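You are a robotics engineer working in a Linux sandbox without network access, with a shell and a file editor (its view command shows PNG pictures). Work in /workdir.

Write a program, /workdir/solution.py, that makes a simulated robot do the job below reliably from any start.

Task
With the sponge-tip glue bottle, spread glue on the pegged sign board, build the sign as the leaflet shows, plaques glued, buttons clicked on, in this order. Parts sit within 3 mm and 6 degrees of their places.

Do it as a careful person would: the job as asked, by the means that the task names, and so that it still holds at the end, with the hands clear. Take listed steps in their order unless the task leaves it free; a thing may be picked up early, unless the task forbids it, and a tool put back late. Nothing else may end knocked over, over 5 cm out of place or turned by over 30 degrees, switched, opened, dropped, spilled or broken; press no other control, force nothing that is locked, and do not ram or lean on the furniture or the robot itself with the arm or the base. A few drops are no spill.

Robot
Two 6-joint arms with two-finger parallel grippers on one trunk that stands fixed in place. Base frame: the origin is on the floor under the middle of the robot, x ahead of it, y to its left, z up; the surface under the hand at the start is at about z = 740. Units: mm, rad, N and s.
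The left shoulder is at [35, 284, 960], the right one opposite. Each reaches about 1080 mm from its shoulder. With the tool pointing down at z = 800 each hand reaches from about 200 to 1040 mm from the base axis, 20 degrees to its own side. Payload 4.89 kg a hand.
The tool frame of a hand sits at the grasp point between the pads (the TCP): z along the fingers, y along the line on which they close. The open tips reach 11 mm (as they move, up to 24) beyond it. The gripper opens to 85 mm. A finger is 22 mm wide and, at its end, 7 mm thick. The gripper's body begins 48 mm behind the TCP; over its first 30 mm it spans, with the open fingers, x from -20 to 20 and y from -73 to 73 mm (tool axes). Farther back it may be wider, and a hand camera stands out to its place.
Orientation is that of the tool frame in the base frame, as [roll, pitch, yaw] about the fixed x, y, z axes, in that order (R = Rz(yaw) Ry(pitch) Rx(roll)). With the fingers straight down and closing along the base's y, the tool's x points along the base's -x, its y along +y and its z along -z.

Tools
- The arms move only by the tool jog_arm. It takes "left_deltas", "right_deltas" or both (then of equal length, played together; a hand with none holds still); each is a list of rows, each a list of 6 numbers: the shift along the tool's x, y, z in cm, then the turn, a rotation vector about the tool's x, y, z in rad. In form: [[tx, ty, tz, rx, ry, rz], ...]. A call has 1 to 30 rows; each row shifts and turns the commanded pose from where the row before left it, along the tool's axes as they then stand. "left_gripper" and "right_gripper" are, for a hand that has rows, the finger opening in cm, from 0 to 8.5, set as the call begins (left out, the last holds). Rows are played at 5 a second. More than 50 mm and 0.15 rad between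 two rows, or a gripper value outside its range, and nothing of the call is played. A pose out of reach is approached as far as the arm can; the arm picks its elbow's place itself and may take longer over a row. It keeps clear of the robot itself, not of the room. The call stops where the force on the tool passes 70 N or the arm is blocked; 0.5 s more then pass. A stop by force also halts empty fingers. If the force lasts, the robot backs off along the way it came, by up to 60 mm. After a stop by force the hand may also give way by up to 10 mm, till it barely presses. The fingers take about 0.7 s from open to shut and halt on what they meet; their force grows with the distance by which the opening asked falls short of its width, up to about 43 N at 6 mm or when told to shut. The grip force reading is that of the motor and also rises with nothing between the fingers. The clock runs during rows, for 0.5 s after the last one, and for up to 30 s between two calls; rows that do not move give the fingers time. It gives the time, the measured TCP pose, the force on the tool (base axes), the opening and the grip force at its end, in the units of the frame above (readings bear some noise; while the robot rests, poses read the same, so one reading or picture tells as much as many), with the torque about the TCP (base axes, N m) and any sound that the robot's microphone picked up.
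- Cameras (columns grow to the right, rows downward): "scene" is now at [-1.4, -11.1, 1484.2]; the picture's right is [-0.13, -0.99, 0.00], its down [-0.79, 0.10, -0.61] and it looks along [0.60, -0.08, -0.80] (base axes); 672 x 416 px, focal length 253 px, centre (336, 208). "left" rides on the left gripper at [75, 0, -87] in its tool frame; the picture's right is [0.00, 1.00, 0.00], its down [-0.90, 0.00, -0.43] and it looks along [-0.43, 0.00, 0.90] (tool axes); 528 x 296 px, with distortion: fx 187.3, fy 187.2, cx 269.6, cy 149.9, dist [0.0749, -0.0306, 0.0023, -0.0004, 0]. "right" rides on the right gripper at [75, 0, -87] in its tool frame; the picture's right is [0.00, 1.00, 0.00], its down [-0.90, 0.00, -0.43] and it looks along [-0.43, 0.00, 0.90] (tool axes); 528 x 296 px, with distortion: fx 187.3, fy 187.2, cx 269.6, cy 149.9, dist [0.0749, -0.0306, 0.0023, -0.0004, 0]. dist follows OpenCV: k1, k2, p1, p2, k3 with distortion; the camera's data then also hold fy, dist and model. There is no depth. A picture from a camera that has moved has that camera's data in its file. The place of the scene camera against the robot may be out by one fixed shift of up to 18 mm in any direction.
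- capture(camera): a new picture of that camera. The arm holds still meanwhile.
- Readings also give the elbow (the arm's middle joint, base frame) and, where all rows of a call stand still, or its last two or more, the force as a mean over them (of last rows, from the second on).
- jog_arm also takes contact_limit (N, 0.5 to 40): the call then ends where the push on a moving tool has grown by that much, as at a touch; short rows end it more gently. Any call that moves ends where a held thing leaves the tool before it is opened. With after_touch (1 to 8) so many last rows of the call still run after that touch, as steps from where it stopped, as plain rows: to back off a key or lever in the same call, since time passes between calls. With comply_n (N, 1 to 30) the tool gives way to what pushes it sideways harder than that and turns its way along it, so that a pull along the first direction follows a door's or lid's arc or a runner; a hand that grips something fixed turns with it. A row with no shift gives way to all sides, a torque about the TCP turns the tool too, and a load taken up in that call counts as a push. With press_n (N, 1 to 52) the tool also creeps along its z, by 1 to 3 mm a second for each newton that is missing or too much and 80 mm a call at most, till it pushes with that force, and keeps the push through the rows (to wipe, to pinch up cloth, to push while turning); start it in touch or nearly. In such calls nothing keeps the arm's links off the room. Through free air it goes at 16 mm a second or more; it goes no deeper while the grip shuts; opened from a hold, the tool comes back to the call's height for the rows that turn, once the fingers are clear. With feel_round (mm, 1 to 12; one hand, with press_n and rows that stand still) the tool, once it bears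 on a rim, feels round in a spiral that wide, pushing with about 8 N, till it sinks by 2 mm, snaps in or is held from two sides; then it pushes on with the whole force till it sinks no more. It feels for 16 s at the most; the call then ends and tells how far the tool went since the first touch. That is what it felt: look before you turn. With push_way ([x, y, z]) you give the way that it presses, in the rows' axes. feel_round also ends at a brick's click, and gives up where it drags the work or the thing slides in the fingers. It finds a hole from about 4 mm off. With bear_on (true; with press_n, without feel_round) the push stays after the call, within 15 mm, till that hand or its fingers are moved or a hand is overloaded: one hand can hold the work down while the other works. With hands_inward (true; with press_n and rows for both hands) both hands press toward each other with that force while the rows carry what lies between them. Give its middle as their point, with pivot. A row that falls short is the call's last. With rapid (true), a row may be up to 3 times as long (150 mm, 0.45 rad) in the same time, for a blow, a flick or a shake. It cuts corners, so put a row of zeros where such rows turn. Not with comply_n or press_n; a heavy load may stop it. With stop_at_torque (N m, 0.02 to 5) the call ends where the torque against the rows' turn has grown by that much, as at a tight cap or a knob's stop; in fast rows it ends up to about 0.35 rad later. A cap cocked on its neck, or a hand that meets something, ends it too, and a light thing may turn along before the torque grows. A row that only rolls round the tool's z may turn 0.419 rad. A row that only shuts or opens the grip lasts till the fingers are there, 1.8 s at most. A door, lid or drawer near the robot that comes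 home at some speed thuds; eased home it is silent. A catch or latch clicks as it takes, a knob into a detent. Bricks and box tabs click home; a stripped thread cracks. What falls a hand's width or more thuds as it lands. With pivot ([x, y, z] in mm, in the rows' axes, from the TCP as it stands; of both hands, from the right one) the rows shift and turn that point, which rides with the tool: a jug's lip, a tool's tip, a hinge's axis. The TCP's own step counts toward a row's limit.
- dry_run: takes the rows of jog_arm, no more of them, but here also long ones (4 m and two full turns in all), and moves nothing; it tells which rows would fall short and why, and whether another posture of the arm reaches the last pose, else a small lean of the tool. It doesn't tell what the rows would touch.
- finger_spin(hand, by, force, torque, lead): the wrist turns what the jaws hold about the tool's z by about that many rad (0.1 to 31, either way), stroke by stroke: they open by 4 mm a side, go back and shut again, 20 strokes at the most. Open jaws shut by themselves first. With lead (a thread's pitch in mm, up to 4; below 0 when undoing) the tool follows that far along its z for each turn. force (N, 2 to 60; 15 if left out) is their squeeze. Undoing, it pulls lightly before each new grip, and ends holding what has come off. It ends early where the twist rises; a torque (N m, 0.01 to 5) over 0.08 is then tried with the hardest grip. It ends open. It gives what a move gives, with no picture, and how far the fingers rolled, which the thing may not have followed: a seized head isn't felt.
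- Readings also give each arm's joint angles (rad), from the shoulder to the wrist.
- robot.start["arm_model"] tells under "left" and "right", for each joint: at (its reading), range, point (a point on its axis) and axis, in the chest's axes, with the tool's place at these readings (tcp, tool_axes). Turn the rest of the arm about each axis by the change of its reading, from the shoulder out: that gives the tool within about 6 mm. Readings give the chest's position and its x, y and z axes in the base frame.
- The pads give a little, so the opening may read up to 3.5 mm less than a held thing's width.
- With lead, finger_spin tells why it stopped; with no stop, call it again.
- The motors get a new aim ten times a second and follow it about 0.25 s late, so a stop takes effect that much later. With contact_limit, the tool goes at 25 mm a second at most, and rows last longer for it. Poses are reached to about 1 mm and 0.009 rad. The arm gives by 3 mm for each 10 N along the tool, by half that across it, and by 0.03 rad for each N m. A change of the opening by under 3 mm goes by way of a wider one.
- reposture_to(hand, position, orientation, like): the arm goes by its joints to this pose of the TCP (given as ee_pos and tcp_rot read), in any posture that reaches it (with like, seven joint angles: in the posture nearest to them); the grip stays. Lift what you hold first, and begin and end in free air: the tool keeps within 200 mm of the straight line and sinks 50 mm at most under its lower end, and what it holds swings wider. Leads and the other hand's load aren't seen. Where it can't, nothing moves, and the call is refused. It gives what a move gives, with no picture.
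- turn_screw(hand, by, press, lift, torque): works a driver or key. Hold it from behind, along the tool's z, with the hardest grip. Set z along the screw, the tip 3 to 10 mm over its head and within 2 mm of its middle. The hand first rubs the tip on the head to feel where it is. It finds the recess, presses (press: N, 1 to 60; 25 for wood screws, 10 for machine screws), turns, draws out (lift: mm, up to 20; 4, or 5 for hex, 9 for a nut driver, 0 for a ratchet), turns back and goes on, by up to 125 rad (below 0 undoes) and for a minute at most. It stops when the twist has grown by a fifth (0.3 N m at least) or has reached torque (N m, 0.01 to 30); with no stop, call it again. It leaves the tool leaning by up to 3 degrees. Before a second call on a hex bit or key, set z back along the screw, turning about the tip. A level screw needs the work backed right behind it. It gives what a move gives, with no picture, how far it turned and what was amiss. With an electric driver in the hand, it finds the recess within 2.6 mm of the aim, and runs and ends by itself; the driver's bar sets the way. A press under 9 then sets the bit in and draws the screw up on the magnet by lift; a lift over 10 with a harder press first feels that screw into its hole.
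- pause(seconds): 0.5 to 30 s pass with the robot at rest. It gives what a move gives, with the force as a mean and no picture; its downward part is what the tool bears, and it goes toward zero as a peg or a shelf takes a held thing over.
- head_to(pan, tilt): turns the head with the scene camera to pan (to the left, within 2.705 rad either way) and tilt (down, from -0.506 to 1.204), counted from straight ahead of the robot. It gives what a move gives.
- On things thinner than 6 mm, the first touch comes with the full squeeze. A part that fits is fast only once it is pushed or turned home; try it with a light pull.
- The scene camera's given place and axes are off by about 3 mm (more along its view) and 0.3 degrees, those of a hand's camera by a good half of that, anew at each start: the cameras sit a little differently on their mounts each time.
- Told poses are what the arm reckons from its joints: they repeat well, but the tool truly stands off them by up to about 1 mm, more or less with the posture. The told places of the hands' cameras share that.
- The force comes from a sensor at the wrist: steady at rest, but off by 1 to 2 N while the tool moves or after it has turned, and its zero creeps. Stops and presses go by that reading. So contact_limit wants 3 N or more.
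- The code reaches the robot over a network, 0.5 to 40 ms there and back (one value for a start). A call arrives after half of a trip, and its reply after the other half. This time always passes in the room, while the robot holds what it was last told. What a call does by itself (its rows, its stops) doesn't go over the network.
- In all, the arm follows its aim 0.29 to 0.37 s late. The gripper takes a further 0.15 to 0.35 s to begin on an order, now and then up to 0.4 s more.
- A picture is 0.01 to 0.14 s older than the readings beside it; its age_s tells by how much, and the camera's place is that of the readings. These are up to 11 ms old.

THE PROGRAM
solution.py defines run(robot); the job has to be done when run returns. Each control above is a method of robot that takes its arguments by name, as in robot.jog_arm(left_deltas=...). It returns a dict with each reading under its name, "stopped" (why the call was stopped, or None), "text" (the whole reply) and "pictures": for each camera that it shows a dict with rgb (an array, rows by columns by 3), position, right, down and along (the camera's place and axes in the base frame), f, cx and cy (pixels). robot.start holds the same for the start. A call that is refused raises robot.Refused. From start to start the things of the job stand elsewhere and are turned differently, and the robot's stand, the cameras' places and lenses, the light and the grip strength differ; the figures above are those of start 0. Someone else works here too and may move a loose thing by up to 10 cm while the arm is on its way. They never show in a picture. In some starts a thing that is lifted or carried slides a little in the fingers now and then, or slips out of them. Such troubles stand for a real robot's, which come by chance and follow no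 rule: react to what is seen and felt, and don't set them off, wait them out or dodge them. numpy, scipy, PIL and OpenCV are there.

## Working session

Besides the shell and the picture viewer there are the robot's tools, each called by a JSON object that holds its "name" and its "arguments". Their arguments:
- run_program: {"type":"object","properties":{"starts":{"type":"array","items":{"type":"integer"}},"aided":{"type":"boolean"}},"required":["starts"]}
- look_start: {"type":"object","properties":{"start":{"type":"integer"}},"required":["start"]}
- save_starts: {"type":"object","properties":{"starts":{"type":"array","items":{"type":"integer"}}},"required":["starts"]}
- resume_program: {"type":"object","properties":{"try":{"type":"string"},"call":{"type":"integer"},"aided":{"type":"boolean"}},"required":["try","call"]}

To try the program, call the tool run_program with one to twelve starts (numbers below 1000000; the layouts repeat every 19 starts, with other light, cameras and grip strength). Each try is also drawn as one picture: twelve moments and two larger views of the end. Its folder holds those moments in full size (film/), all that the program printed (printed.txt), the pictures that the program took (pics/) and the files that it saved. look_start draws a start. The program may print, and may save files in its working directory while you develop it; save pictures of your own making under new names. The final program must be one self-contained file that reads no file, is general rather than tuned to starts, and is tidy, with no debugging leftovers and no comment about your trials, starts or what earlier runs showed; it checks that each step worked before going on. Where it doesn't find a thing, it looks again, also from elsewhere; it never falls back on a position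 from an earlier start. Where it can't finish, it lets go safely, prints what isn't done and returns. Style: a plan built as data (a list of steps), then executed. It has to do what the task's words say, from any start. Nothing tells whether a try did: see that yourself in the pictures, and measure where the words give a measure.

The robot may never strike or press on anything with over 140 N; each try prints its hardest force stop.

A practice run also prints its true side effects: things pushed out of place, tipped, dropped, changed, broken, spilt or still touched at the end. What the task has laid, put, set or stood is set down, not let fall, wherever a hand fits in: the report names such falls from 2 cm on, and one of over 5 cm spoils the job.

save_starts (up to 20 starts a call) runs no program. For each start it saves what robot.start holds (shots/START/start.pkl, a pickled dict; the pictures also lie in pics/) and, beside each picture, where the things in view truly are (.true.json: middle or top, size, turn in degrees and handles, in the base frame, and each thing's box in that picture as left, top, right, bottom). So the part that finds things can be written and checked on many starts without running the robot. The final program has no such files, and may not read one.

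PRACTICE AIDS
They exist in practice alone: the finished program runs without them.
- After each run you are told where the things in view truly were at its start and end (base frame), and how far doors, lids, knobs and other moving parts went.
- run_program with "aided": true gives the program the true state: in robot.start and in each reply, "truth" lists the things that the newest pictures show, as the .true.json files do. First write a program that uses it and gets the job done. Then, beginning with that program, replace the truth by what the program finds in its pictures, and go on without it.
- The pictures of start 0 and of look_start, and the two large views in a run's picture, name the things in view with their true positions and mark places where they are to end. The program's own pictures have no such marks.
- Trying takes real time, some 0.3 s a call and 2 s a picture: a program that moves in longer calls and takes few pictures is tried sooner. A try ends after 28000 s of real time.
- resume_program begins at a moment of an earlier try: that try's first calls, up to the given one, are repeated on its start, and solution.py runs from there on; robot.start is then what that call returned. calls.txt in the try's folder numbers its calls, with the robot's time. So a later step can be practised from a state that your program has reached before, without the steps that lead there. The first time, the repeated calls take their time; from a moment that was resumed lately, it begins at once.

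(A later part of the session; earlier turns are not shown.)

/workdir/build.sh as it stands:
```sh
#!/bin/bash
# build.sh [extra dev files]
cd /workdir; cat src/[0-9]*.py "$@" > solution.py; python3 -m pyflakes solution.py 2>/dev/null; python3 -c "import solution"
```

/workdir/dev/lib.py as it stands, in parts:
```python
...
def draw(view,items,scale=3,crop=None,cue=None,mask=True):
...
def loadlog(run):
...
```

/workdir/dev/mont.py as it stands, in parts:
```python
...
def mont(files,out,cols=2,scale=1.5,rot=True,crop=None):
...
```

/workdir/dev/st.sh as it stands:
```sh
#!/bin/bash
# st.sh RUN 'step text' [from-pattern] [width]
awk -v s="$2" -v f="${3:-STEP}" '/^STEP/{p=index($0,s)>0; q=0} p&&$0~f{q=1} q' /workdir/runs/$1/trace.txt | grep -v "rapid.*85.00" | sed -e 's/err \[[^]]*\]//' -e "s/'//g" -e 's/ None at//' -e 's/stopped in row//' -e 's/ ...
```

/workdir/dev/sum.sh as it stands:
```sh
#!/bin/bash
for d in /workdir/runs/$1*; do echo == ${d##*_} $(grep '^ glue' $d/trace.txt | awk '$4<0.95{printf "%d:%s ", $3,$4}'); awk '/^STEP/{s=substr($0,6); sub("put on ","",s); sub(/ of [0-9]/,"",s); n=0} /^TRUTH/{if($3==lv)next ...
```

```bash
cd /workdir; dev/sum.sh 025 200; grep DRY runs/025_start150/trace.txt; grep -c dry_run runs/025_start150/calls.txt; dev/st.sh 025_start150 'plaque 3' '' 200 | head -24;  dev/st.sh 025_start150 'button 4' '' 200 | head -40
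```

```text
== start150
slide_out find_again [plaque 3] TRUTH 3 plaque [268. 356. 750.] 90.00 0
slide_out find_again 

31
STEP put on plaque 3 of 3
 DO slide_out
 . 301.00 l 9 {rapid: True} 14 at [191.22 350.83 794.04] F [1.5, -2.0, 0.1] w 13.60 
 refit plaque [0, 1, 2] True [0.66 0.66 0.83 0.61 0.9 0.61 0.9 0.61] col 1.00 moved [ 0.07 -0.03 -0.1 5.05 1.7 -1.49] z 748.04 tilt 5.98 5.98
 . 302.80 l 1 {} 0 at [191.22 350.83 794.24] F [1.6, -2.3, -0.2] w 0.00 
 . 305.30 l 9 {contact_limit: 4} [191.92 351.13 767.24] F [0.6, -0.3, 0.6] w 0.00 
 . 309.80 l 24 {contact_limit: 3.5} [241.22 350.53 769.44] F [-0.3, -0.2, 0.1] w 0.00 20 : TOUCH 
 . 311.10 l 3 {} [240.62 350.53 804.34] F [0.1, -0.4, -0.5] w 0.00 
 DO find_again
TRUTH surprise 3 gingham plaque [268. 356. 750.] 90.00 0
 . 318.40 l 8 {rapid: True} [ 479.92 363.83 1290.54] F [0.4, -0.9, -0.7] w 85.10 
 choose right [266.54 355.41 749.21] merit 5.99 hold [-30. 0. 17.37] w 58 tilt 0.84 room 13.49
 refit plaque [5, 6] True [0.74 0.74 0.72 0.9 0.72 0.9 0.72] col 1.00 moved [ 0.42 -0.31 0.79 -0.28 -14.66 -1.57] z 750.00 tilt 0.35 0.00
 choose right [266.97 355.1 750. ] merit 5.93 hold [-30. 0. 17.37] w 58 tilt 0.00 room 13.86
 . 327.60 r 8 {rapid: True} 71.86 at [266.66 325.42 789.32] F [0.2, -0.3, 0.3] w 72.00 
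 refit plaque [5, 6, 7] True [0.74 0.74 0.74 0.89 0.74 0.89 0.74] col 1.00 moved [-0.01 -0. -0. 0. 0. 0.51] z 750.00 tilt 0.11 0.00
 . 330.10 r 6 {} [266.76 325.32 785.32] F [0.7, -0.2, -0.1] w 72.00 settle x1
 . 331.80 r 5 {contact_limit: 6} [266.76 325.52 767.12] F [-0.2, 0.4, 0.6] w 72.00 
 . 334.00 r 1 {} 0 at [266.76 325.42 767.12] F [-0.4, 0.4, 0.5] w 57.90 
 . 335.10 r 2 {} [266.86 325.22 777.32] F [-1.1, 0.0, -0.5] w 57.90 
 . 338.70 r 14 {rapid: True} [288.26 -73.78 808.22] F [-0.5, 0.4, 0.1] w 57.90 
 load plaque 8 [0.83 0.83] change [-0.01 0.19 0.38 0.16 -1.27 -1.62] loose [-0.25 0.18 0.62 1.11 -5.11 -1.51]
 board 8 0.78 0.66 [ 0.47 -0.73 0.42]
 . 344.10 r 2 {} [289.36 -74.68 796.92] F [-0.2, 0.5, 0.2] w 57.90 settle x4
STEP put on button 4 of 4
 DO slide_out
 . 945.40 r 7 {rapid: True} 14 at [ 213.06 -203.98 871.22] F [0.8, 0.0, -0.8] w 14.10 
 . 949.30 r 16 {contact_limit: 6} [ 212.76 -204.18 796.12] F [-0.2, -0.1, 0.1] w 14.10 
 refit button [85, 86, 87] True [1.08 1.08 1. 0.71 1. 0.71 1.13] col 1.00 moved [ 0.05 -0.07 0.22 16.45 -31.37 -0.84] z 747.00 tilt 3.45 0.00
 . 951.20 r 1 {} 0 at [ 212.76 -204.18 796.22] F [-0.3, 0.1, 0.1] w 0.00 
 . 953.40 r 9 {contact_limit: 4} [ 212.76 -204.18 779.82] F [0.4, 0.0, 0.7] w 0.00 8 : TOUCH 
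 . 958.90 r 24 {press_n: 4.5} [ 212.76 -138.68 779.82] F [0.3, -1.7, 3.4] w 0.00 
 . 960.20 r 3 {} [ 212.66 -138.98 813.62] F [0.1, -0.2, -0.6] w 0.00 
 DO find_again
 choose right [ 213.47 -137.81 746.71] merit 6.43 hold [ 0. 0. 19.75] w 16 tilt 0.14 room 5.85
 refit button [90, 91] True [1. 1.06 0.96 0.8 0.96 0.8 1.11] col 1.00 moved [ 0.23 0. 0.29 -1.47 -1.87 -0.08] z 747.00 tilt 1.15 0.00
 choose right [ 213.7 -137.81 747. ] merit 6.46 hold [ 0. 0. 19.75] w 16 tilt 0.00 room 5.92
 . 973.60 r 8 {rapid: True} 21.92 at [ 213.96 -137.38 826.32] F [-0.6, -0.5, 1.7] w 22.10 
 . 975.70 r 7 {contact_limit: 6} [ 214.16 -137.48 795.82] F [0.1, 0.0, -0.5] w 22.10 
 refit button [90, 91, 92] True [1.01 1.02 0.9 0.73 0.9 0.73 1.06] col 1.00 moved [-0.08 0.01 -0. 0. -0. -0.22] z 747.00 tilt 1.72 0.00
 . 978.40 r 6 {} [ 213.96 -137.78 791.02] F [0.2, 0.2, -0.7] w 22.10 settle x1
 . 980.50 r 7 {contact_limit: 6} [ 213.86 -137.78 766.82] F [-0.4, 0.3, 0.6] w 22.10 
 . 981.80 r 1 {} 0 at [ 213.76 -137.78 766.92] F [-0.3, 0.2, 0.8] w 15.70 
 . 982.90 r 2 {} [ 213.86 -137.78 777.02] F [0.0, 0.1, -0.4] w 15.70 
 . 984.50 r 4 {rapid: True} [ 239.26 -117.58 821.92] F [0.3, -0.3, -0.4] w 15.70 
 load button 93 [0.33 0.52] change [ -1. -0.57 2.88 -28.71 -49.36 0.32] loose [ -1. -0.57 2.88 -28.71 -49.36 0.32]
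 board 93 0.63 0.17 [-0.11 0.08 6.14]
 . 986.60 r 6 {} [ 239.46 -116.88 814.92] F [0.1, -0.3, 0.0] w 15.70 settle x1
 . 988.50 r 6 {contact_limit: 5} [ 239.26 -116.98 808.32] F [0.4, 0.2, -0.2] w 15.70 
 . 989.80 r 3 {contact_limit: 6} [ 239.56 -116.18 802.42] F [-0.4, 0.7, 0.4] w 15.70 
 . 991.70 r 6 {press_n: 20} [ 240.26 -116.08 800.02] F [-4.1, -3.1, 21.3] w 15.70 {heard: snap}
 . 993.90 r 1 {} 21.70 at [ 240.16 -116.18 799.92] F [-0.4, 0.0, 0.2] w 22.10 
 . 995.20 r 3 {} [ 239.76 -117.18 828.32] F [-0.3, 0.1, -0.7] w 22.10 
 . 996.30 r 2 {} [ 239.66 -115.58 835.22] F [-0.2, 0.1, -0.6] w 22.10 
 board 94 0.67 0.22 [ 0.04 -0.56 -2.97]
 seat button [0.98 1.02] by touch [ 0.9 1.01 -3.48]
```

```bash
cd /workdir && cat dev/x5.py; ls runs | sed 's/_start/ /' | awk '{a[$1]=a[$1]" "$2} END{for(k in a)print k,a[k]}' | sort | tail -9
```

```text
# drop experiment
import random
MAXSET=1000
_runx=run
def run(robot):
    global RNG, GLUE, DROPS
    RNG=random.Random(str(robot.start['left_ee_pos'])+str(np.asarray(robot.start['pictures']['scene']['rgb']).sum()))
    GLUE=RNG.random()<0.42
    texts=[s.text for s in make_plan() if s.text.startswith('put on')]
    DROPS=set(RNG.sample(texts,4 if GLUE else 6))|{'spread the glue'}
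    _runx(robot)
_planx=make_plan
def make_plan():
    p=_planx()
    if not GLUE:
        p=[s for s in p if 'glue' not in s.text and 'bottle' not in s.text]
        for s in p:
            if s.action is Job.glue_on: s.action=Job.mount
        Job.sticks=lambda *a: True
    return p
_ex=execute; CUR=[None]; FAILS=[0]
def execute(job,step,attempts=5):
    CUR[0]=step.text
    try: r=_ex(job,step,attempts)
    except Exception: note(traceback.format_exc()); r='crash'
    if r:
        note('NOW FAILED',r); FAILS[0]+=1
        if FAILS[0]>=2: raise TooMany('2 failed steps')
        for action in (Job.free_hands, Job.lower_loads): _execute(job, Step("safe", action), 1)
_trav=Workplace.travel
def _trav2(j,arm,goal,opening=None):
    if arm.held and CUR[0] in DROPS and traceback.extract_stack()[-2].name in('thread','stroke'):
        DROPS.discard(CUR[0]); poses=j.route(arm,goal,arm.opening); share=min(RNG.uniform(.2,1.15),1); n=max(1,round(share*len(poses))-2)
        arm.follow(poses[:n],rapid=True); held=arm.held; arm.held=None
        arm.follow(poses[n:n+3],rapid=True,opening=arm.opening+4); arm.grip(0); arm.held=held
        note('NOW DROP',share,place_of(inv(j.board)@arm.pose@held.pose)); raise Setback('dropped')
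    return _trav(j,arm,goal,opening)
Workplace.travel=_trav2
def _lost(j,r,b,*a):
    seen={}
    for k,e in LOG:
        if k=='view': seen[len(seen)]=e['truth']
    T={(t['name'],*t['centre']):t for i in range(len(seen)-10,len(seen)) for t in seen[i] or ()}
    for t in T.values():
        if 'pegged' in t['name']: continue
        d=min(norm(np.array(t['centre'])-place_of(x.pose)) for x in j.loose+j.on_board())
        if d>7 or t['tilt']>12: note('NOW','LOST' if d>7 else 'found',t['name'],np.rint(apply(inv(j.board),t['centre'])),'tilt',t['tilt'],'d',d,'view',len(seen))
wrapm(Workplace,'survey',_lost)
017  1 15 17 2 5 6 9
018  1 2 3 5 9
019  11 13 16 17 18 4 5 8
020  19 20 23 24 25 27 29 31 32 33 36 37
021  38 39 40 42 43 45 46 47 50 51 55 56
022  41 44 48 49 52 53 54 57 66 69 74 93
023  17 36 55 74
024  100 101 104 108 110 112 114 118 127 131 133 150
025  150
```

```bash
cd /workdir && sed -i 's/GLUE=RNG.random()<0.42/GLUE=True/; s/DROPS=set(RNG.sample(texts,4 if GLUE else 6))|{.spread the glue.}/DROPS=set(RNG.sample(texts,3))|({"spread the glue"} if RNG.random()<.5 else set())/' dev/x5.py && ./build.sh dev/hooks.py dev/hooks2.py dev/x5.py && grep -n "DROPS=\|GLUE=" solution.py
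```

```text
2259:    GLUE=True
2261:    DROPS=set(RNG.sample(texts,3))|({"spread the glue"} if RNG.random()<.5 else set())
```

{"name": "run_program", "arguments": {"starts": [102,103,105,106,107,109,111,113,115,116,117,169], "aided": true}}

```text
start 102: the program ran to its end; ended at 1988 s after 1173 calls; force stops 0; side effects: none; picture: runs/026_start102/film.png
truly, at the start (base frame, mm): sponge-tip glue bottle middle [639.0, -488.0, 789.0], turned 56.0 degrees; pegged sign board middle [541.0, -40.0, 761.0], turned -90.0 degrees; gingham plaque middle [635.0, 303.0, 750.0], turned -88.0 degrees; drilled red h letter middle [673.0, 120.0, 752.0], turned 2.0 degrees; drilled red o letter middle [774.0, 275.0, 746.0], turned 145.0 degrees; gingham plaque middle [541.0, 303.0, 750.0], turned -93.0 degrees; drilled green h letter middle [541.0, 190.0, 752.0], turned -89.0 degrees; drilled green o letter middle [449.0, 228.0, 752.0], turned -129.0 degrees; gingham plaque middle [439.0, 344.0, 750.0], turned -61.0 degrees; drilled red h letter middle [659.0, 190.0, 752.0], turned -35.0 degrees; drilled red o letter middle [378.0, 96.0, 749.0], turned -153.0 degrees; long frame rail middle [546.0, -355.0, 756.0], turned -90.0 degrees; short frame rail middle [367.0, -199.0, 750.0], turned -86.0 degrees; gold snowflake middle [480.0, -161.0, 751.0], turned -165.0 degrees; long frame rail middle [546.0, -405.0, 756.0], turned -90.0 degrees; short frame rail middle [629.0, -189.0, 756.0], turned -166.0 degrees
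truly, at the end (base frame, mm): sponge-tip glue bottle middle [637.0, -487.0, 789.0], turned 40.0 degrees; pegged sign board middle [539.0, -40.0, 761.0], turned -90.0 degrees; gingham plaque middle [446.0, -41.0, 758.0], turned 91.0 degrees; drilled red h letter middle [445.0, -13.0, 768.0], turned -90.0 degrees; drilled red o letter middle [445.0, -68.0, 768.0], turned 90.0 degrees; gingham plaque middle [540.0, -40.0, 758.0], turned -90.0 degrees; drilled green h letter middle [539.0, -13.0, 768.0], turned -90.0 degrees; drilled green o letter middle [540.0, -67.0, 768.0], turned 91.0 degrees; gingham plaque middle [634.0, -40.0, 758.0], turned -89.0 degrees; drilled red h letter middle [633.0, -13.0, 768.0], turned -89.0 degrees; drilled red o letter middle [633.0, -67.0, 768.0], turned 90.0 degrees; long frame rail middle [540.0, -112.0, 764.0], turned -90.0 degrees; short frame rail middle [687.0, -39.0, 764.0], turned -90.0 degrees; gold snowflake middle [587.0, -40.0, 759.0], turned 91.0 degrees; long frame rail middle [539.0, 32.0, 764.0], turned -90.0 degrees; short frame rail middle [392.0, -41.0, 764.0], turned -90.0 degrees
The sign is built.
setbacks 9

start 103: the simulator could not run this start; take another

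start 105: the program ran to its end; ended at 2649 s after 1449 calls; force stops 0; side effects: sign short0 is still touched; picture: runs/026_start105/film.png
truly, at the start (base frame, mm): sponge-tip glue bottle middle [418.0, -156.0, 789.0], turned 161.0 degrees; pegged sign board middle [591.0, -40.0, 761.0], turned -90.0 degrees; gingham plaque middle [748.0, 365.0, 748.0], turned -93.0 degrees; drilled red h letter middle [590.0, 263.0, 752.0], turned -165.0 degrees; drilled red o letter middle [686.0, 190.0, 752.0], turned -94.0 degrees; gingham plaque middle [809.0, 233.0, 744.0], turned 173.0 degrees; drilled green h letter middle [518.0, 94.0, 752.0], turned 126.0 degrees; drilled green o letter middle [451.0, 185.0, 752.0], turned 25.0 degrees; gingham plaque middle [501.0, 394.0, 748.0], turned -93.0 degrees; drilled red h letter middle [651.0, 381.0, 750.0], turned 63.0 degrees; drilled red o letter middle [770.0, 123.0, 746.0], turned -86.0 degrees; long frame rail middle [596.0, -355.0, 756.0], turned -90.0 degrees; short frame rail middle [514.0, -305.0, 756.0], turned 0.0 degrees; gold snowflake middle [731.0, -155.0, 750.0], turned 45.0 degrees; long frame rail middle [596.0, -405.0, 756.0], turned -90.0 degrees; short frame rail middle [624.0, -534.0, 750.0], turned 23.0 degrees
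truly, at the end (base frame, mm): sponge-tip glue bottle middle [575.0, -196.0, 795.0], turned 131.0 degrees; pegged sign board middle [723.0, 98.0, 761.0], turned -72.0 degrees; gingham plaque middle [723.0, 98.0, 758.0], turned 108.0 degrees; drilled red h letter middle [805.0, 152.0, 768.0], turned 107.0 degrees; drilled red o letter middle [821.0, 100.0, 768.0], turned -72.0 degrees; gingham plaque middle [813.0, 126.0, 758.0], turned 107.0 degrees; drilled green h letter middle [715.0, 123.0, 768.0], turned 108.0 degrees; drilled green o letter middle [731.0, 72.0, 768.0], turned -72.0 degrees; gingham plaque middle [633.0, 70.0, 758.0], turned 107.0 degrees; drilled red h letter middle [626.0, 95.0, 768.0], turned -73.0 degrees; drilled red o letter middle [642.0, 43.0, 768.0], turned -72.0 degrees; long frame rail middle [701.0, 167.0, 764.0], turned -72.0 degrees; short frame rail middle [863.0, 142.0, 764.0], turned 107.0 degrees; gold snowflake middle [678.0, 83.0, 759.0], turned -11.0 degrees; long frame rail middle [745.0, 29.0, 764.0], turned 107.0 degrees; short frame rail middle [583.0, 53.0, 764.0], turned 108.0 degrees
too many setbacks 2 failed steps
setbacks 13

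start 106: the program ran to its end; ended at 1250 s after 764 calls; force stops 0; side effects: none; picture: runs/026_start106/film.png
truly, at the start (base frame, mm): sponge-tip glue bottle middle [453.0, -171.0, 795.0], turned -178.0 degrees; pegged sign board middle [634.0, -52.0, 761.0], turned -92.0 degrees; gingham plaque middle [728.0, 320.0, 750.0], turned -106.0 degrees; drilled red h letter middle [662.0, 189.0, 752.0], turned 165.0 degrees; drilled red o letter middle [420.0, 252.0, 749.0], turned 109.0 degrees; gingham plaque middle [585.0, 302.0, 750.0], turned -90.0 degrees; drilled green h letter middle [591.0, 189.0, 752.0], turned -86.0 degrees; drilled green o letter middle [465.0, 130.0, 752.0], turned 166.0 degrees; gingham plaque middle [492.0, 297.0, 750.0], turned -86.0 degrees; drilled red h letter middle [753.0, 173.0, 750.0], turned -95.0 degrees; drilled red o letter middle [680.0, 95.0, 752.0], turned 29.0 degrees; long frame rail middle [596.0, -355.0, 756.0], turned -90.0 degrees; short frame rail middle [488.0, -523.0, 750.0], turned 70.0 degrees; gold snowflake middle [521.0, -292.0, 751.0], turned 75.0 degrees; long frame rail middle [596.0, -405.0, 756.0], turned -90.0 degrees; short frame rail middle [678.0, -305.0, 756.0], turned 0.0 degrees
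truly, at the end (base frame, mm): sponge-tip glue bottle middle [577.0, -196.0, 795.0], turned 153.0 degrees; pegged sign board middle [633.0, -53.0, 761.0], turned -92.0 degrees; gingham plaque middle [633.0, -53.0, 758.0], turned 88.0 degrees; drilled red h letter middle [728.0, -30.0, 768.0], turned 88.0 degrees; drilled red o letter middle [726.0, -84.0, 768.0], turned 87.0 degrees; gingham plaque middle [539.0, -49.0, 758.0], turned 88.0 degrees; drilled green h letter middle [635.0, -26.0, 768.0], turned -92.0 degrees; drilled green o letter middle [632.0, -79.0, 768.0], turned 88.0 degrees; gingham plaque middle [727.0, -57.0, 758.0], turned 87.0 degrees; drilled red h letter middle [541.0, -22.0, 768.0], turned -92.0 degrees; drilled red o letter middle [538.0, -76.0, 768.0], turned 88.0 degrees; long frame rail middle [631.0, -125.0, 764.0], turned -92.0 degrees; short frame rail middle [780.0, -58.0, 764.0], turned -93.0 degrees; gold snowflake middle [680.0, -54.0, 759.0], turned 88.0 degrees; long frame rail middle [636.0, 19.0, 764.0], turned -92.0 degrees; short frame rail middle [486.0, -47.0, 764.0], turned 88.0 degrees
The sign is built.
setbacks 3

start 107: the program ran to its end; ended at 1786 s after 997 calls; force stops 0; side effects: none; picture: runs/026_start107/film.png
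truly, at the start (base frame, mm): sponge-tip glue bottle middle [675.0, -208.0, 789.0], turned -64.0 degrees; pegged sign board middle [496.0, -50.0, 761.0], turned -88.0 degrees; gingham plaque middle [673.0, 310.0, 747.0], turned 116.0 degrees; drilled red h letter middle [311.0, 334.0, 746.0], turned 2.0 degrees; drilled red o letter middle [564.0, 349.0, 752.0], turned 172.0 degrees; gingham plaque middle [491.0, 303.0, 750.0], turned -93.0 degrees; drilled green h letter middle [481.0, 176.0, 752.0], turned 1.0 degrees; drilled green o letter middle [342.0, 175.0, 751.0], turned 94.0 degrees; gingham plaque middle [403.0, 387.0, 749.0], turned -86.0 degrees; drilled red h letter middle [579.0, 81.0, 752.0], turned -9.0 degrees; drilled red o letter middle [491.0, 115.0, 752.0], turned -84.0 degrees; long frame rail middle [496.0, -355.0, 756.0], turned -90.0 degrees; short frame rail middle [481.0, -512.0, 750.0], turned -143.0 degrees; gold snowflake middle [502.0, -232.0, 751.0], turned 102.0 degrees; long frame rail middle [496.0, -405.0, 756.0], turned -90.0 degrees; short frame rail middle [649.0, -296.0, 756.0], turned 157.0 degrees
truly, at the end (base frame, mm): sponge-tip glue bottle middle [476.0, -195.0, 795.0], turned -63.0 degrees; pegged sign board middle [496.0, -51.0, 761.0], turned -88.0 degrees; gingham plaque middle [496.0, -51.0, 758.0], turned 92.0 degrees; drilled red h letter middle [401.0, -27.0, 768.0], turned -88.0 degrees; drilled red o letter middle [403.0, -81.0, 768.0], turned 91.0 degrees; gingham plaque middle [590.0, -48.0, 758.0], turned 92.0 degrees; drilled green h letter middle [495.0, -24.0, 768.0], turned -88.0 degrees; drilled green o letter middle [497.0, -78.0, 768.0], turned 92.0 degrees; gingham plaque middle [402.0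, -54.0, 758.0], turned 92.0 degrees; drilled red h letter middle [589.0, -21.0, 768.0], turned -88.0 degrees; drilled red o letter middle [590.0, -74.0, 768.0], turned -88.0 degrees; long frame rail middle [494.0, 21.0, 764.0], turned -88.0 degrees; short frame rail middle [349.0, -55.0, 764.0], turned 92.0 degrees; gold snowflake middle [449.0, -53.0, 759.0], turned -28.0 degrees; long frame rail middle [498.0, -123.0, 764.0], turned -88.0 degrees; short frame rail middle [642.0, -46.0, 764.0], turned -88.0 degrees
The sign is built.
setbacks 4

start 109: the program ran to its end; ended at 2137 s after 1272 calls; force stops 0; side effects: none; picture: runs/026_start109/film.png
truly, at the start (base frame, mm): sponge-tip glue bottle middle [266.0, -193.0, 789.0], turned 80.0 degrees; pegged sign board middle [441.0, 24.0, 761.0], turned -86.0 degrees; gingham plaque middle [719.0, 298.0, 744.0], turned -132.0 degrees; drilled red h letter middle [317.0, 236.0, 752.0], turned -15.0 degrees; drilled red o letter middle [510.0, 170.0, 752.0], turned 5.0 degrees; gingham plaque middle [474.0, 422.0, 750.0], turned 159.0 degrees; drilled green h letter middle [612.0, 203.0, 750.0], turned 115.0 degrees; drilled green o letter middle [386.0, 239.0, 752.0], turned -85.0 degrees; gingham plaque middle [314.0, 376.0, 750.0], turned 142.0 degrees; drilled red h letter middle [529.0, 327.0, 752.0], turned 169.0 degrees; drilled red o letter middle [447.0, 172.0, 752.0], turned -84.0 degrees; long frame rail middle [446.0, -305.0, 756.0], turned -90.0 degrees; short frame rail middle [364.0, -255.0, 756.0], turned 0.0 degrees; gold snowflake middle [520.0, -206.0, 751.0], turned 147.0 degrees; long frame rail middle [421.0, -473.0, 750.0], turned -118.0 degrees; short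 frame rail middle [518.0, -274.0, 756.0], turned 180.0 degrees
truly, at the end (base frame, mm): sponge-tip glue bottle middle [309.0, -195.0, 795.0], turned -51.0 degrees; pegged sign board middle [439.0, 22.0, 761.0], turned -86.0 degrees; gingham plaque middle [532.0, 29.0, 758.0], turned 94.0 degrees; drilled red h letter middle [343.0, 43.0, 768.0], turned -86.0 degrees; drilled red o letter middle [534.0, 2.0, 768.0], turned -86.0 degrees; gingham plaque middle [439.0, 22.0, 758.0], turned 94.0 degrees; drilled green h letter middle [437.0, 49.0, 768.0], turned 94.0 degrees; drilled green o letter middle [441.0, -5.0, 768.0], turned -86.0 degrees; gingham plaque middle [345.0, 16.0, 758.0], turned -86.0 degrees; drilled red h letter middle [531.0, 56.0, 768.0], turned 94.0 degrees; drilled red o letter middle [347.0, -11.0, 768.0], turned -86.0 degrees; long frame rail middle [434.0, 94.0, 764.0], turned -86.0 degrees; short frame rail middle [437.0, -160.0, 786.0], turned 31.0 degrees; gold snowflake middle [486.0, 26.0, 759.0], turned 154.0 degrees; long frame rail middle [444.0, -49.0, 764.0], turned -86.0 degrees; short frame rail middle [585.0, 33.0, 764.0], turned -86.0 degrees
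The sign is built.
setbacks 10

start 111: the program ran to its end; ended at 1828 s after 1060 calls; force stops 0; side effects: none; picture: runs/026_start111/film.png
truly, at the start (base frame, mm): sponge-tip glue bottle middle [600.0, -395.0, 789.0], turned -76.0 degrees; pegged sign board middle [691.0, 60.0, 761.0], turned -90.0 degrees; gingham plaque middle [848.0, 482.0, 748.0], turned -28.0 degrees; drilled red h letter middle [812.0, 212.0, 752.0], turned 174.0 degrees; drilled red o letter middle [620.0, 280.0, 752.0], turned -1.0 degrees; gingham plaque middle [691.0, 403.0, 750.0], turned -93.0 degrees; drilled green h letter middle [764.0, 301.0, 752.0], turned -82.0 degrees; drilled green o letter middle [560.0, 219.0, 752.0], turned 180.0 degrees; gingham plaque middle [597.0, 403.0, 750.0], turned -89.0 degrees; drilled red h letter middle [523.0, 298.0, 749.0], turned -114.0 degrees; drilled red o letter middle [924.0, 363.0, 746.0], turned -131.0 degrees; long frame rail middle [696.0, -255.0, 756.0], turned -90.0 degrees; short frame rail middle [566.0, -130.0, 756.0], turned 158.0 degrees; gold snowflake middle [696.0, 209.0, 751.0], turned -76.0 degrees; long frame rail middle [696.0, -305.0, 756.0], turned -90.0 degrees; short frame rail middle [783.0, -162.0, 756.0], turned 136.0 degrees
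truly, at the end (base frame, mm): sponge-tip glue bottle middle [597.0, -396.0, 789.0], turned -81.0 degrees; pegged sign board middle [692.0, 59.0, 761.0], turned -90.0 degrees; gingham plaque middle [598.0, 59.0, 758.0], turned -90.0 degrees; drilled red h letter middle [786.0, 86.0, 769.0], turned 90.0 degrees; drilled red o letter middle [786.0, 32.0, 769.0], turned 90.0 degrees; gingham plaque middle [692.0, 59.0, 758.0], turned 90.0 degrees; drilled green h letter middle [692.0, 86.0, 768.0], turned -90.0 degrees; drilled green o letter middle [692.0, 32.0, 768.0], turned 90.0 degrees; gingham plaque middle [786.0, 58.0, 759.0], turned 90.0 degrees; drilled red h letter middle [598.0, 86.0, 768.0], turned 90.0 degrees; drilled red o letter middle [598.0, 32.0, 768.0], turned 90.0 degrees; long frame rail middle [692.0, 131.0, 764.0], turned -90.0 degrees; short frame rail middle [839.0, 58.0, 764.0], turned 90.0 degrees; gold snowflake middle [739.0, 59.0, 759.0], turned -90.0 degrees; long frame rail middle [692.0, -13.0, 764.0], turned -90.0 degrees; short frame rail middle [545.0, 59.0, 764.0], turned -90.0 degrees
The sign is built.
setbacks 5

start 113: the simulator could not run this start; take another

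start 115: the program ran to its end; ended at 1703 s after 1005 calls; force stops 0; side effects: none; picture: runs/026_start115/film.png
truly, at the start (base frame, mm): sponge-tip glue bottle middle [613.0, -201.0, 795.0], turned 12.0 degrees; pegged sign board middle [606.0, -33.0, 761.0], turned -88.0 degrees; gingham plaque middle [749.0, 269.0, 749.0], turned 13.0 degrees; drilled red h letter middle [504.0, 130.0, 752.0], turned 34.0 degrees; drilled red o letter middle [678.0, 190.0, 752.0], turned -100.0 degrees; gingham plaque middle [609.0, 392.0, 749.0], turned -80.0 degrees; drilled green h letter middle [761.0, 116.0, 746.0], turned 38.0 degrees; drilled green o letter middle [591.0, 266.0, 752.0], turned 151.0 degrees; gingham plaque middle [488.0, 247.0, 750.0], turned 113.0 degrees; drilled red h letter middle [670.0, 115.0, 752.0], turned -90.0 degrees; drilled red o letter middle [591.0, 121.0, 752.0], turned -63.0 degrees; long frame rail middle [596.0, -355.0, 756.0], turned -90.0 degrees; short frame rail middle [629.0, -502.0, 750.0], turned -63.0 degrees; gold snowflake middle [573.0, -294.0, 751.0], turned 173.0 degrees; long frame rail middle [596.0, -405.0, 756.0], turned -90.0 degrees; short frame rail middle [494.0, -148.0, 750.0], turned -177.0 degrees
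truly, at the end (base frame, mm): sponge-tip glue bottle middle [628.0, -203.0, 795.0], turned 33.0 degrees; pegged sign board middle [607.0, -33.0, 761.0], turned -88.0 degrees; gingham plaque middle [607.0, -32.0, 758.0], turned -88.0 degrees; drilled red h letter middle [699.0, -2.0, 768.0], turned -88.0 degrees; drilled red o letter middle [514.0, -63.0, 768.0], turned 92.0 degrees; gingham plaque middle [513.0, -36.0, 758.0], turned 92.0 degrees; drilled green h letter middle [605.0, -5.0, 768.0], turned -88.0 degrees; drilled green o letter middle [607.0, -60.0, 768.0], turned 92.0 degrees; gingham plaque middle [701.0, -29.0, 758.0], turned 92.0 degrees; drilled red h letter middle [512.0, -9.0, 768.0], turned -88.0 degrees; drilled red o letter middle [702.0, -56.0, 768.0], turned -88.0 degrees; long frame rail middle [604.0, 40.0, 764.0], turned -88.0 degrees; short frame rail middle [754.0, -26.0, 764.0], turned 92.0 degrees; gold snowflake middle [654.0, -30.0, 759.0], turned 152.0 degrees; long frame rail middle [610.0, -105.0, 764.0], turned -88.0 degrees; short frame rail middle [460.0, -38.0, 764.0], turned -88.0 degrees
The sign is built.
setbacks 5

start 116: the program ran to its end; ended at 1924 s after 1074 calls; force stops 0; side effects: none; picture: runs/026_start116/film.png
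truly, at the start (base frame, mm): sponge-tip glue bottle middle [317.0, -243.0, 789.0], turned -127.0 degrees; pegged sign board middle [478.0, -30.0, 761.0], turned -89.0 degrees; gingham plaque middle [576.0, 302.0, 750.0], turned -89.0 degrees; drilled red h letter middle [342.0, 111.0, 752.0], turned 54.0 degrees; drilled red o letter middle [442.0, 200.0, 752.0], turned 170.0 degrees; gingham plaque middle [485.0, 345.0, 750.0], turned -90.0 degrees; drilled green h letter middle [347.0, 198.0, 752.0], turned 53.0 degrees; drilled green o letter middle [719.0, 230.0, 746.0], turned -131.0 degrees; gingham plaque middle [351.0, 356.0, 750.0], turned 140.0 degrees; drilled red h letter middle [598.0, 192.0, 752.0], turned 70.0 degrees; drilled red o letter middle [455.0, 121.0, 752.0], turned -172.0 degrees; long frame rail middle [659.0, -392.0, 756.0], turned -89.0 degrees; short frame rail middle [437.0, -309.0, 756.0], turned 1.0 degrees; gold snowflake middle [451.0, -176.0, 751.0], turned -115.0 degrees; long frame rail middle [491.0, -483.0, 753.0], turned -67.0 degrees; short frame rail middle [601.0, -307.0, 756.0], turned 1.0 degrees
truly, at the end (base frame, mm): sponge-tip glue bottle middle [316.0, -242.0, 789.0], turned 135.0 degrees; pegged sign board middle [477.0, -31.0, 761.0], turned -89.0 degrees; gingham plaque middle [572.0, -30.0, 758.0], turned -89.0 degrees; drilled red h letter middle [571.0, -3.0, 768.0], turned -89.0 degrees; drilled red o letter middle [384.0, -60.0, 769.0], turned 91.0 degrees; gingham plaque middle [477.0, -31.0, 758.0], turned 91.0 degrees; drilled green h letter middle [477.0, -4.0, 768.0], turned -89.0 degrees; drilled green o letter middle [478.0, -58.0, 768.0], turned 91.0 degrees; gingham plaque middle [384.0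, -32.0, 759.0], turned 91.0 degrees; drilled red h letter middle [383.0, -5.0, 769.0], turned -90.0 degrees; drilled red o letter middle [571.0, -57.0, 768.0], turned 90.0 degrees; long frame rail middle [479.0, -103.0, 764.0], turned -89.0 degrees; short frame rail middle [625.0, -29.0, 764.0], turned 91.0 degrees; gold snowflake middle [524.0, -31.0, 759.0], turned -89.0 degrees; long frame rail middle [477.0, 41.0, 764.0], turned -89.0 degrees; short frame rail middle [331.0, -32.0, 764.0], turned 91.0 degrees
The sign is built.
setbacks 5

start 117: the program ran to its end; ended at 1517 s after 868 calls; force stops 0; side effects: none; picture: runs/026_start117/film.png
truly, at the start (base frame, mm): sponge-tip glue bottle middle [675.0, -207.0, 789.0], turned 156.0 degrees; pegged sign board middle [491.0, -40.0, 761.0], turned -90.0 degrees; gingham plaque middle [600.0, 371.0, 750.0], turned -22.0 degrees; drilled red h letter middle [416.0, 102.0, 752.0], turned -14.0 degrees; drilled red o letter middle [564.0, 189.0, 752.0], turned 158.0 degrees; gingham plaque middle [491.0, 303.0, 750.0], turned -93.0 degrees; drilled green h letter middle [322.0, 147.0, 749.0], turned -104.0 degrees; drilled green o letter middle [641.0, 135.0, 751.0], turned -149.0 degrees; gingham plaque middle [370.0, 310.0, 750.0], turned -10.0 degrees; drilled red h letter middle [766.0, 219.0, 746.0], turned 100.0 degrees; drilled red o letter middle [521.0, 86.0, 752.0], turned 95.0 degrees; long frame rail middle [607.0, -350.0, 756.0], turned 92.0 degrees; short frame rail middle [367.0, -292.0, 756.0], turned -83.0 degrees; gold snowflake middle [548.0, -282.0, 751.0], turned -179.0 degrees; long frame rail middle [486.0, -468.0, 754.0], turned -112.0 degrees; short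 frame rail middle [604.0, -209.0, 756.0], turned -94.0 degrees
truly, at the end (base frame, mm): sponge-tip glue bottle middle [475.0, -196.0, 795.0], turned 121.0 degrees; pegged sign board middle [496.0, -42.0, 761.0], turned -89.0 degrees; gingham plaque middle [402.0, -43.0, 758.0], turned -89.0 degrees; drilled red h letter middle [590.0, -14.0, 768.0], turned -89.0 degrees; drilled red o letter middle [590.0, -68.0, 768.0], turned 91.0 degrees; gingham plaque middle [590.0, -41.0, 758.0], turned 91.0 degrees; drilled green h letter middle [496.0, -15.0, 768.0], turned -90.0 degrees; drilled green o letter middle [496.0, -69.0, 768.0], turned 90.0 degrees; gingham plaque middle [496.0, -43.0, 758.0], turned -89.0 degrees; drilled red h letter middle [402.0, -16.0, 768.0], turned 91.0 degrees; drilled red o letter middle [402.0, -70.0, 768.0], turned 90.0 degrees; long frame rail middle [496.0, 30.0, 764.0], turned 91.0 degrees; short frame rail middle [349.0, -44.0, 764.0], turned -89.0 degrees; gold snowflake middle [543.0, -41.0, 759.0], turned 151.0 degrees; long frame rail middle [497.0, -114.0, 764.0], turned -89.0 degrees; short frame rail middle [643.0, -40.0, 764.0], turned -89.0 degrees
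The sign is built.
setbacks 10

start 169: the program ran to its end; ended at 3132 s after 1956 calls; force stops 0; side effects: none; picture: runs/026_start169/film.png
truly, at the start (base frame, mm): sponge-tip glue bottle middle [288.0, -182.0, 795.0], turned 140.0 degrees; pegged sign board middle [385.0, -45.0, 761.0], turned -90.0 degrees; gingham plaque middle [526.0, 361.0, 750.0], turned -58.0 degrees; drilled red h letter middle [322.0, 374.0, 751.0], turned 179.0 degrees; drilled red o letter middle [512.0, 197.0, 752.0], turned -172.0 degrees; gingham plaque middle [345.0, 287.0, 750.0], turned 1.0 degrees; drilled green h letter middle [313.0, 111.0, 752.0], turned 118.0 degrees; drilled green o letter middle [260.0, 199.0, 752.0], turned -103.0 degrees; gingham plaque middle [232.0, 351.0, 748.0], turned 75.0 degrees; drilled red h letter middle [491.0, 83.0, 752.0], turned -99.0 degrees; drilled red o letter middle [407.0, 90.0, 752.0], turned 124.0 degrees; long frame rail middle [396.0, -355.0, 756.0], turned -90.0 degrees; short frame rail middle [314.0, -305.0, 756.0], turned 0.0 degrees; gold snowflake middle [531.0, -154.0, 749.0], turned 5.0 degrees; long frame rail middle [421.0, -406.0, 756.0], turned 97.0 degrees; short frame rail middle [539.0, -323.0, 756.0], turned 1.0 degrees
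truly, at the end (base frame, mm): sponge-tip glue bottle middle [290.0, -198.0, 795.0], turned 15.0 degrees; pegged sign board middle [384.0, -48.0, 761.0], turned -91.0 degrees; gingham plaque middle [384.0, -48.0, 758.0], turned -91.0 degrees; drilled red h letter middle [290.0, -19.0, 768.0], turned -91.0 degrees; drilled red o letter middle [478.0, -76.0, 768.0], turned 89.0 degrees; gingham plaque middle [478.0, -49.0, 758.0], turned 89.0 degrees; drilled green h letter middle [384.0, -21.0, 768.0], turned 89.0 degrees; drilled green o letter middle [384.0, -75.0, 768.0], turned -91.0 degrees; gingham plaque middle [290.0, -46.0, 758.0], turned 89.0 degrees; drilled red h letter middle [478.0, -22.0, 768.0], turned -91.0 degrees; drilled red o letter middle [289.0, -73.0, 768.0], turned -91.0 degrees; long frame rail middle [383.0, -119.0, 764.0], turned -91.0 degrees; short frame rail middle [531.0, -49.0, 764.0], turned 89.0 degrees; gold snowflake middle [431.0, -48.0, 759.0], turned -90.0 degrees; long frame rail middle [385.0, 24.0, 764.0], turned -91.0 degrees; short frame rail middle [237.0, -45.0, 764.0], turned 89.0 degrees
too many setbacks 2 failed steps
setbacks 17
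```

```bash
cd /workdir; dev/sum.sh 026 150 14 | grep -v "TRUTH\| found " | cut -c1-170
```

```text
== start102
[spread the glue] DROP 0.47 [186.47 54.32 82.13]
find_again [red H 3] DROP 0.78 [-26.83 -94.69 43.31]
[red O 3] DROP 0.84 [ 26.85 -94.59 42.59]
[button 2] DROP 1 [ -71.79 -142.3 49.57]
find_again [button 4] SETBACK the button has gone view 228 [0. 0. 0.] [fetch, take, pick_up, find_again]
 SETBACK no button is in sight view 264 [0.08 0.05 0.08] [mount, threaded, all_of]
 SETBACK no button is in sight view 300 [0.12 0.05 0.06] [mount, threaded, all_of]
 SETBACK no button is in sight view 336 [0.04 0.07 0.06] [mount, threaded, all_of]
 SETBACK no button is in sight view 372 [0.07 0.08 0.07] [mount, threaded, all_of]
 FAILED no button is in sight

== start103
[find the board and the parts] LOST snowflake [121. -89. -4.] tilt 22 d 7.03 view 28

== start105
find_again [red H 1] DROP 0.56 [-98.39 67.53 43.1 ]
[long rail 2] SETBACK the long rail has left the fingers view 143 [0.55 0.76 0.58] [travel, move, follow, _play2, play]
 LOST long rail [295. -16. 0.] tilt 90 d 8.53 view 162
roll_over put_aside [button 1] DROP 1 [-71.97 143.63 49.6 ]
slide_out find_again slide_out SETBACK no hand can get at the button view 198 [0.64 0.82 0.69] [mount, fetch, take, slide_out]
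slide_out slide_out slide_out find_again slide_out SETBACK the button cant be picked up view 234 [0.53 0.65 0.6 ] [mount, fetch, take]
slide_out SETBACK no hand can get at the button view 263 [0.57 0.65 0.73] [mount, fetch, take, slide_out]
 SETBACK the fingers met something beside the button view 303 [0.44 0.47 0.6 ] [mount, fetch, take, pick_up, close_on]
 FAILED the fingers met something beside the button
[button 2] DROP 0.81 [ -71.59 -142.92 48.6 ]
slide_out SETBACK no hand can get at the button view 333 [0.63 1.11 0.82] [mount, fetch, take, slide_out]
 SETBACK the fingers met something beside the button view 368 [0.58 0.38 0.74] [mount, fetch, take, pick_up, close_on]
 SETBACK the fingers met something beside the button view 399 [0.61 0.87 0.78] [mount, fetch, take, pick_up, close_on]
slide_out SETBACK no hand can get at the button view 421 [0.47 0.93 0.95] [mount, fetch, take, slide_out]
 SETBACK the fingers met something beside the button view 446 [0.72 0.84 0.86] [mount, fetch, take, pick_up, close_on]
 FAILED the fingers met something beside the button

== start106
[plaque 2] DROP 0.91 [-1.02 -0.33 37.51]
find_again [red O 1] DROP 1 [26.88 93.94 38.97]
tamp [red O 3] DROP 1 [ 25.98 -93.74 39.9 ]
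tamp 

== start107
[plaque 1] DROP 0.36 [-175.42 3.71 31.3 ]
 LOST green h [-224. -7. -2.] tilt 0 d 35.20 view 67
 LOST green o [-228. -146. -3.] tilt 13 d 17.52 view 67
[green H 2] SETBACK no green H is in sight view 128 [0.91 0.9 0.91] [mount, threaded, all_of]
[red O 3] DROP 0.30 [-232.51 14.39 24.5 ]
[short rail 1] DROP 0.29 [298.23 29.12 45.8 ]
roll_over put_aside find_again find_again find_again 

== start109
[spread the glue] DROP 0.53 [86.25 38.96 83.93]
[plaque 1] DROP 0.38 [-182.11 15.41 32.31]
[plaque 3] SETBACK the glue doesnt hold the plaque view 113 [0.51 0.57 0.67] [glue_on, mount]
put_aside [short rail 1] DROP 0.46 [119.64 39.5 56.5 ]
 LOST short rail [185. -15. 32.] tilt 0 d 33.32 view 208
[short rail 2] SETBACK the hand met something above the short rail view 214 [0.85 0.94 0.9 ] [mount, fetch, take, pick_up, hover]
 SETBACK no short rail is in sight view 250 [1. 0.77 0.64] [mount, threaded, all_of]
slide_out SETBACK no hand can get at the short rail view 268 [0.61 0.75 0.67] [mount, fetch, take, slide_out]
slide_out find_again SETBACK the short rail has gone view 291 [0.19 0.31 0.22] [take, slide_out, find_again]
slide_out find_again slide_out SETBACK no hand can get at the short rail view 314 [0.27 0.39 0.54] [mount, fetch, take, slide_out]
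 FAILED no hand can get at the short rail
[button 3] DROP 1 [ 71.94 143. 49.1 ]
 LOST short rail [184. -14. 32.] tilt 0 d 32.35 view 356
tip_over find_again tip_over find_again 

== start111
[plaque 2] DROP 0.87 [-0.14 -0.12 37.83]
[plaque 3] SETBACK the glue doesnt hold the plaque view 92 [0.55 0.69 0.78] [glue_on, mount]
put_aside SETBACK the plaque has left the fingers view 123 [0.74 0.87 0.74] [travel, move, follow, _play2, play]
[red O 1] DROP 0.70 [27.46 93.33 43.09]
[green O 2] DROP 0.32 [-74.87 -73.01 42.49]
find_again 

== start113

== start115 115:0.00 115:0.00 115:0.00
[spread the glue] DROP 0.31 [115.98 50.16 70.8 ]
 SETBACK the sponge leaves too little glue view 57 [0.69 0.86 0.85] [run, spread_glue]
[snowflake 2] DROP 0.45 [135.81 -79.97 41.56]
[button 3] DROP 0.21 [224.76 54.94 57.7 ]
[button 4] DROP 0.42 [ 97.36 -11.25 40.29]
tip_over find_again 

== start116 115:0.00 115:0.00 115:0.00
[spread the glue] DROP 0.22 [152.94 -98.32 71.01]
 SETBACK the sponge leaves too little glue view 57 [0.68 0.86 0.86] [run, spread_glue]
[plaque 1] DROP 0.41 [-163.79 11.35 31.53]
 LOST red o [-231. -33. -2.] tilt 0 d 37.96 view 116
tamp [red O 1] DROP 1 [27.65 93.57 40.3 ]
tamp find_again [button 4] DROP 0.91 [ 72.19 -142.69 49.45]
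tip_over find_again 

== start117 115:0.19 115:0.35
[spread the glue] DROP 1 [ 45.03 115.76 80.61]
 SETBACK the glue bottle has shifted in the fingers view 31 [0.73 0.13 0.28] [free_hands, stand_bottle, look_at_load]
 SETBACK the glue bottle has shifted in the fingers view 32 [0.28 0.16 0.33] [free_hands, stand_bottle, look_at_load]
 SETBACK the glue bottle has shifted in the fingers view 33 [0.33 0.18 0.29] [free_hands, stand_bottle, look_at_load]
 SETBACK the glue bottle has shifted in the fingers view 34 [0.29 0.12 0.29] [free_hands, stand_bottle, look_at_load]
 FAILED the glue bottle has shifted in the fingers
 SETBACK the glue bottle has shifted in the fingers view 35 [0.29 0.2 0.27] [free_hands, stand_bottle, look_at_load]
[plaque 2] DROP 0.96 [-0.21 0.55 37.64]
[red H 1] SETBACK the red H has left the fingers view 102 [0.88 0.81 0.89] [travel, move, follow, _play2, play]
[short rail 2] DROP 0.50 [ 28.66 -145.12 60.9 ]
[long rail 2] SETBACK the long rail has left the fingers view 189 [0.67 0.71 0.67] [thread, _trav2, follow, _play2, play]

== start169 115:0.00 115:0.00 115:0.00
[spread the glue] DROP 0.61 [ 45.22 114.71 89.25]
 SETBACK the sponge leaves too little glue view 62 [0.7 0.78 0.8 ] [run, spread_glue]
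[snowflake 2] DROP 0.66 [ 44.68 -31.07 40.01]
 SETBACK no snowflake is in sight view 163 [0.82 0.81 0.74] [mount, threaded, all_of]
slide_out SETBACK no hand can get at the snowflake view 181 [0.12 0.48 0.2 ] [mount, fetch, take, slide_out]
 LOST long rail [359. 41. 2.] tilt 0 d 12.74 view 218
 SETBACK no snowflake is in sight view 217 [0.8 0.58 0.77] [mount, threaded, all_of]
 SETBACK no snowflake is in sight view 253 [0.87 0.17 0.3 ] [mount, threaded, all_of]
 FAILED no snowflake is in sight
[red O 1] DROP 0.50 [-13.29 76.32 43.29]
tamp [red O 3] DROP 0.31 [-40.4 -38.4 45.64]
 SETBACK the fingers met something beside the red O view 359 [0.89 0.89 0.89] [mount, fetch, take, pick_up, close_on]
 SETBACK the fingers met something beside the red O view 398 [0.9 0.87 0.89] [mount, fetch, take, pick_up, close_on]
 SETBACK the fingers met something beside the red O view 437 [0.82 0.87 0.81] [mount, fetch, take, pick_up, close_on]
find_again slide_out slide_out find_again slide_out [button 4] SETBACK no hand can get at the button view 525 [0.44 0.91 1.01] [mount, fetch, take, sl
slide_out SETBACK no hand can get at the button view 561 [0.33 0.18 0.79] [mount, fetch, take, slide_out]
slide_out SETBACK no hand can get at the button view 597 [0.24 0.3 0.81] [mount, fetch, take, slide_out]
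slide_out SETBACK no hand can get at the button view 633 [0.19 0.17 0.81] [mount, fetch, take, slide_out]
 SETBACK no button is in sight view 669 [0.34 0.24 0.23] [mount, threaded, all_of]
 FAILED no button is in sight
grep: /workdir/runs/026_start113/trace.txt: No such file or directory
awk: fatal: cannot open file `/workdir/runs/026_start113/trace.txt' for reading: No such file or directory
```

```bash
cd /workdir && cat dev/mont.py; dev/st.sh 026_start115 'spread the glue' 'SURVEY' 190 | cut -c1-190 | head -32; grep -h -A14 "STEP spread" runs/024_start114/trace.txt runs/024_start101/trace.txt | grep "choose"
```

```text
import sys,cv2,numpy as np
def mont(files,out,cols=2,scale=1.5,rot=True,crop=None):
    ims=[cv2.imread(f) if isinstance(f,str) else f for f in files]
    if crop: ims=[i[crop[1]:crop[3],crop[0]:crop[2]] for i in ims]
    if rot: ims=[i[::-1,::-1] for i in ims]
    ims=[cv2.resize(i,None,fx=scale,fy=scale,interpolation=cv2.INTER_CUBIC) for i in ims]
    h=max(i.shape[0] for i in ims); w=max(i.shape[1] for i in ims)
    ims=[cv2.copyMakeBorder(i,0,h-i.shape[0]+2,0,w-i.shape[1]+2,cv2.BORDER_CONSTANT) for i in ims]
    while len(ims)%cols: ims.append(np.zeros_like(ims[0]))
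    cv2.imwrite(out,np.vstack([np.hstack(ims[i:i+cols]) for i in range(0,len(ims),cols)]))
SURVEY 31 49 board [606.3 -30.73 753.7 ] leaf [806.14 -37.83 739.96] 0.63 long rail 0.71; long rail 0.70; short rail 0.80; short rail 0.78; plaque 0.86; plaque 0.83; plaque 0.81; red H 0.81;
NOW found sponge-tip glue bottle [142. 5. 8.] tilt 91 d 2.00 view 49
 choose right [ 617.49 -170.15 761.41] merit 3.64 hold [-13.29 0. 15.41] w 33 tilt 17.99 room 9.64
 . 165.50 l 10 {rapid: True} [ 477.7 365.13 1288.16] F [0.3, 0.3, -0.6] w 85.30 
 refit glue bottle [49, 50] True [0.78 0.81 0.81 0.81 0.81 0.82] col 1.00 moved [ 0.16 -0.08 -0.03 -0.95 0.12 0. ] z 761.38 tilt 89.66 89.66
 choose right [ 617.65 -170.23 761.38] merit 3.64 hold [-13.29 0. 15.41] w 33 tilt 18.04 room 9.63
 . 173.60 r 7 {rapid: True} 42.63 at [ 620.38 -155.25 815.53] F [3.2, -1.4, 4.0] w 42.40 
 refit glue bottle [49, 50, 51] True [0.8 0.84 0.84 0.84 0.84 0.88] col 1.00 moved [ 0.15 0.28 0.69 -1.65 0.2 1.76] z 762.07 tilt 89.76 89.76
 . 175.80 r 6 {} [ 619.48 -154.15 811.13] F [2.8, -1.7, 4.1] w 42.40 settle x1
 . 178.80 r 9 {contact_limit: 6} [ 619.38 -154.45 775.63] F [0.2, -0.1, -0.3] w 42.40 
 . 180.30 r 1 {} 0 at [ 619.38 -154.45 775.73] F [0.3, 0.1, 0.0] w 32.50 
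 . 181.50 r 2 {} [ 619.28 -154.65 784.83] F [0.1, 0.2, -1.6] w 32.50 
 . 184.90 r 12 {rapid: True} [720.58 4.45 850.63] F [0.7, -0.5, -3.3] w 32.50 
 load glue bottle 52 [0.72 0.75] change [-0.08 0.28 -0.67 0.04 2.22 0.11] loose [ 0.56 0.37 -1.28 -0.23 8.38 -0.79]
 board 52 0.87 0.15 [-0.06 0.34 2. ]
 . 187.10 r 6 {} [719.48 5.95 839.83] F [0.5, -0.5, -3.1] w 32.50 settle x1
 . 189.80 r 10 {contact_limit: 3} [719.68 5.45 818.43] F [-0.3, -0.1, 1.3] w 32.50 8 : TOUCH 
 . 194.60 r 20 {press_n: 6} [724.28 -88.45 818.43] F [-0.4, 1.9, 5.4] w 32.50 
 . 196.00 r 3 {} [723.78 -89.65 848.53] F [0.0, 0.1, -1.0] w 32.50 
 glue 53 115.00 0.00
 . 198.80 r 8 {rapid: True} [719.88 4.35 850.03] F [-0.3, 0.0, -0.8] w 32.50 
 load glue bottle 54 [0.63 0.75] change [ 1.54 0.1 -0.83 0.42 7.17 1.54] loose [ 1.54 0.1 -0.83 0.42 7.17 1.54]
 board 54 0.84 0.14 [-0.02 0.22 0.08]
 . 201.80 r 6 {} [719.18 4.45 838.43] F [0.4, 0.4, -0.7] w 32.50 settle x1
 . 204.10 r 10 {contact_limit: 3} [719.28 4.65 818.53] F [0.2, 0.3, 0.7] w 32.50 8 : TOUCH 
 . 208.80 r 20 {press_n: 6} [723.98 -88.75 818.43] F [-0.7, 1.3, 4.6] w 32.50 
 . 210.20 r 3 {} [723.78 -89.65 847.43] F [-0.1, 0.0, -0.7] w 32.50 
 glue 55 115.00 0.00
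 . 213.30 r 8 {rapid: True} [719.48 13.15 852.83] F [0.0, 0.0, -0.1] w 32.50 
 load glue bottle 56 [0.54 0.69] change [ 1.83 -0.8 -0.61 2.65 -1.98 6.68] loose [ 1.83 -0.8 -0.61 2.65 -1.98 6.68]
 board 56 0.85 0.16 [-0.28 -0.36 -1.09]
 . 215.60 r 6 {} [719.48 12.35 840.23] F [-0.6, 0.1, -0.7] w 32.50 settle x1
 choose right [ 544.74 -105.71  769.83] merit 5.09 hold [-10.04   0.    20.75] w 33 tilt 44.16 room 11.03
 choose right [ 544.86 -105.35  768.58] merit 5.08 hold [-10.04   0.    20.75] w 33 tilt 43.81 room 10.91
 choose right [ 704.28 -197.14  778.58] merit 5.66 hold [-10.04   0.    20.75] w 33 tilt 2.65 room 14.30
 choose right [ 704.03 -196.93  776.86] merit 5.66 hold [-10.04   0.    20.75] w 33 tilt 3.03 room 14.33
```

```bash
cd /workdir && cat > /tmp/a.py <<'E'
from lib import *
ims=[]
for r,ii in (('026_start115',(53,57)),('026_start116',(53,)),('026_start169',(58,)),('022_start44',(32,)),('024_start101',(32,))):
    V,L=loadlog(r)
    g=[int(l.split()[1]) for l in open(f'runs/{r}/trace.txt') if l.startswith(' glue')]
    for i in (g[0],g[2])[:len(ii)]: ims.append(draw(V[i],[],1))
mont(ims,'v/a.png',2,1.4)
E
./py /tmp/a.py
```

```text
(no output)
```

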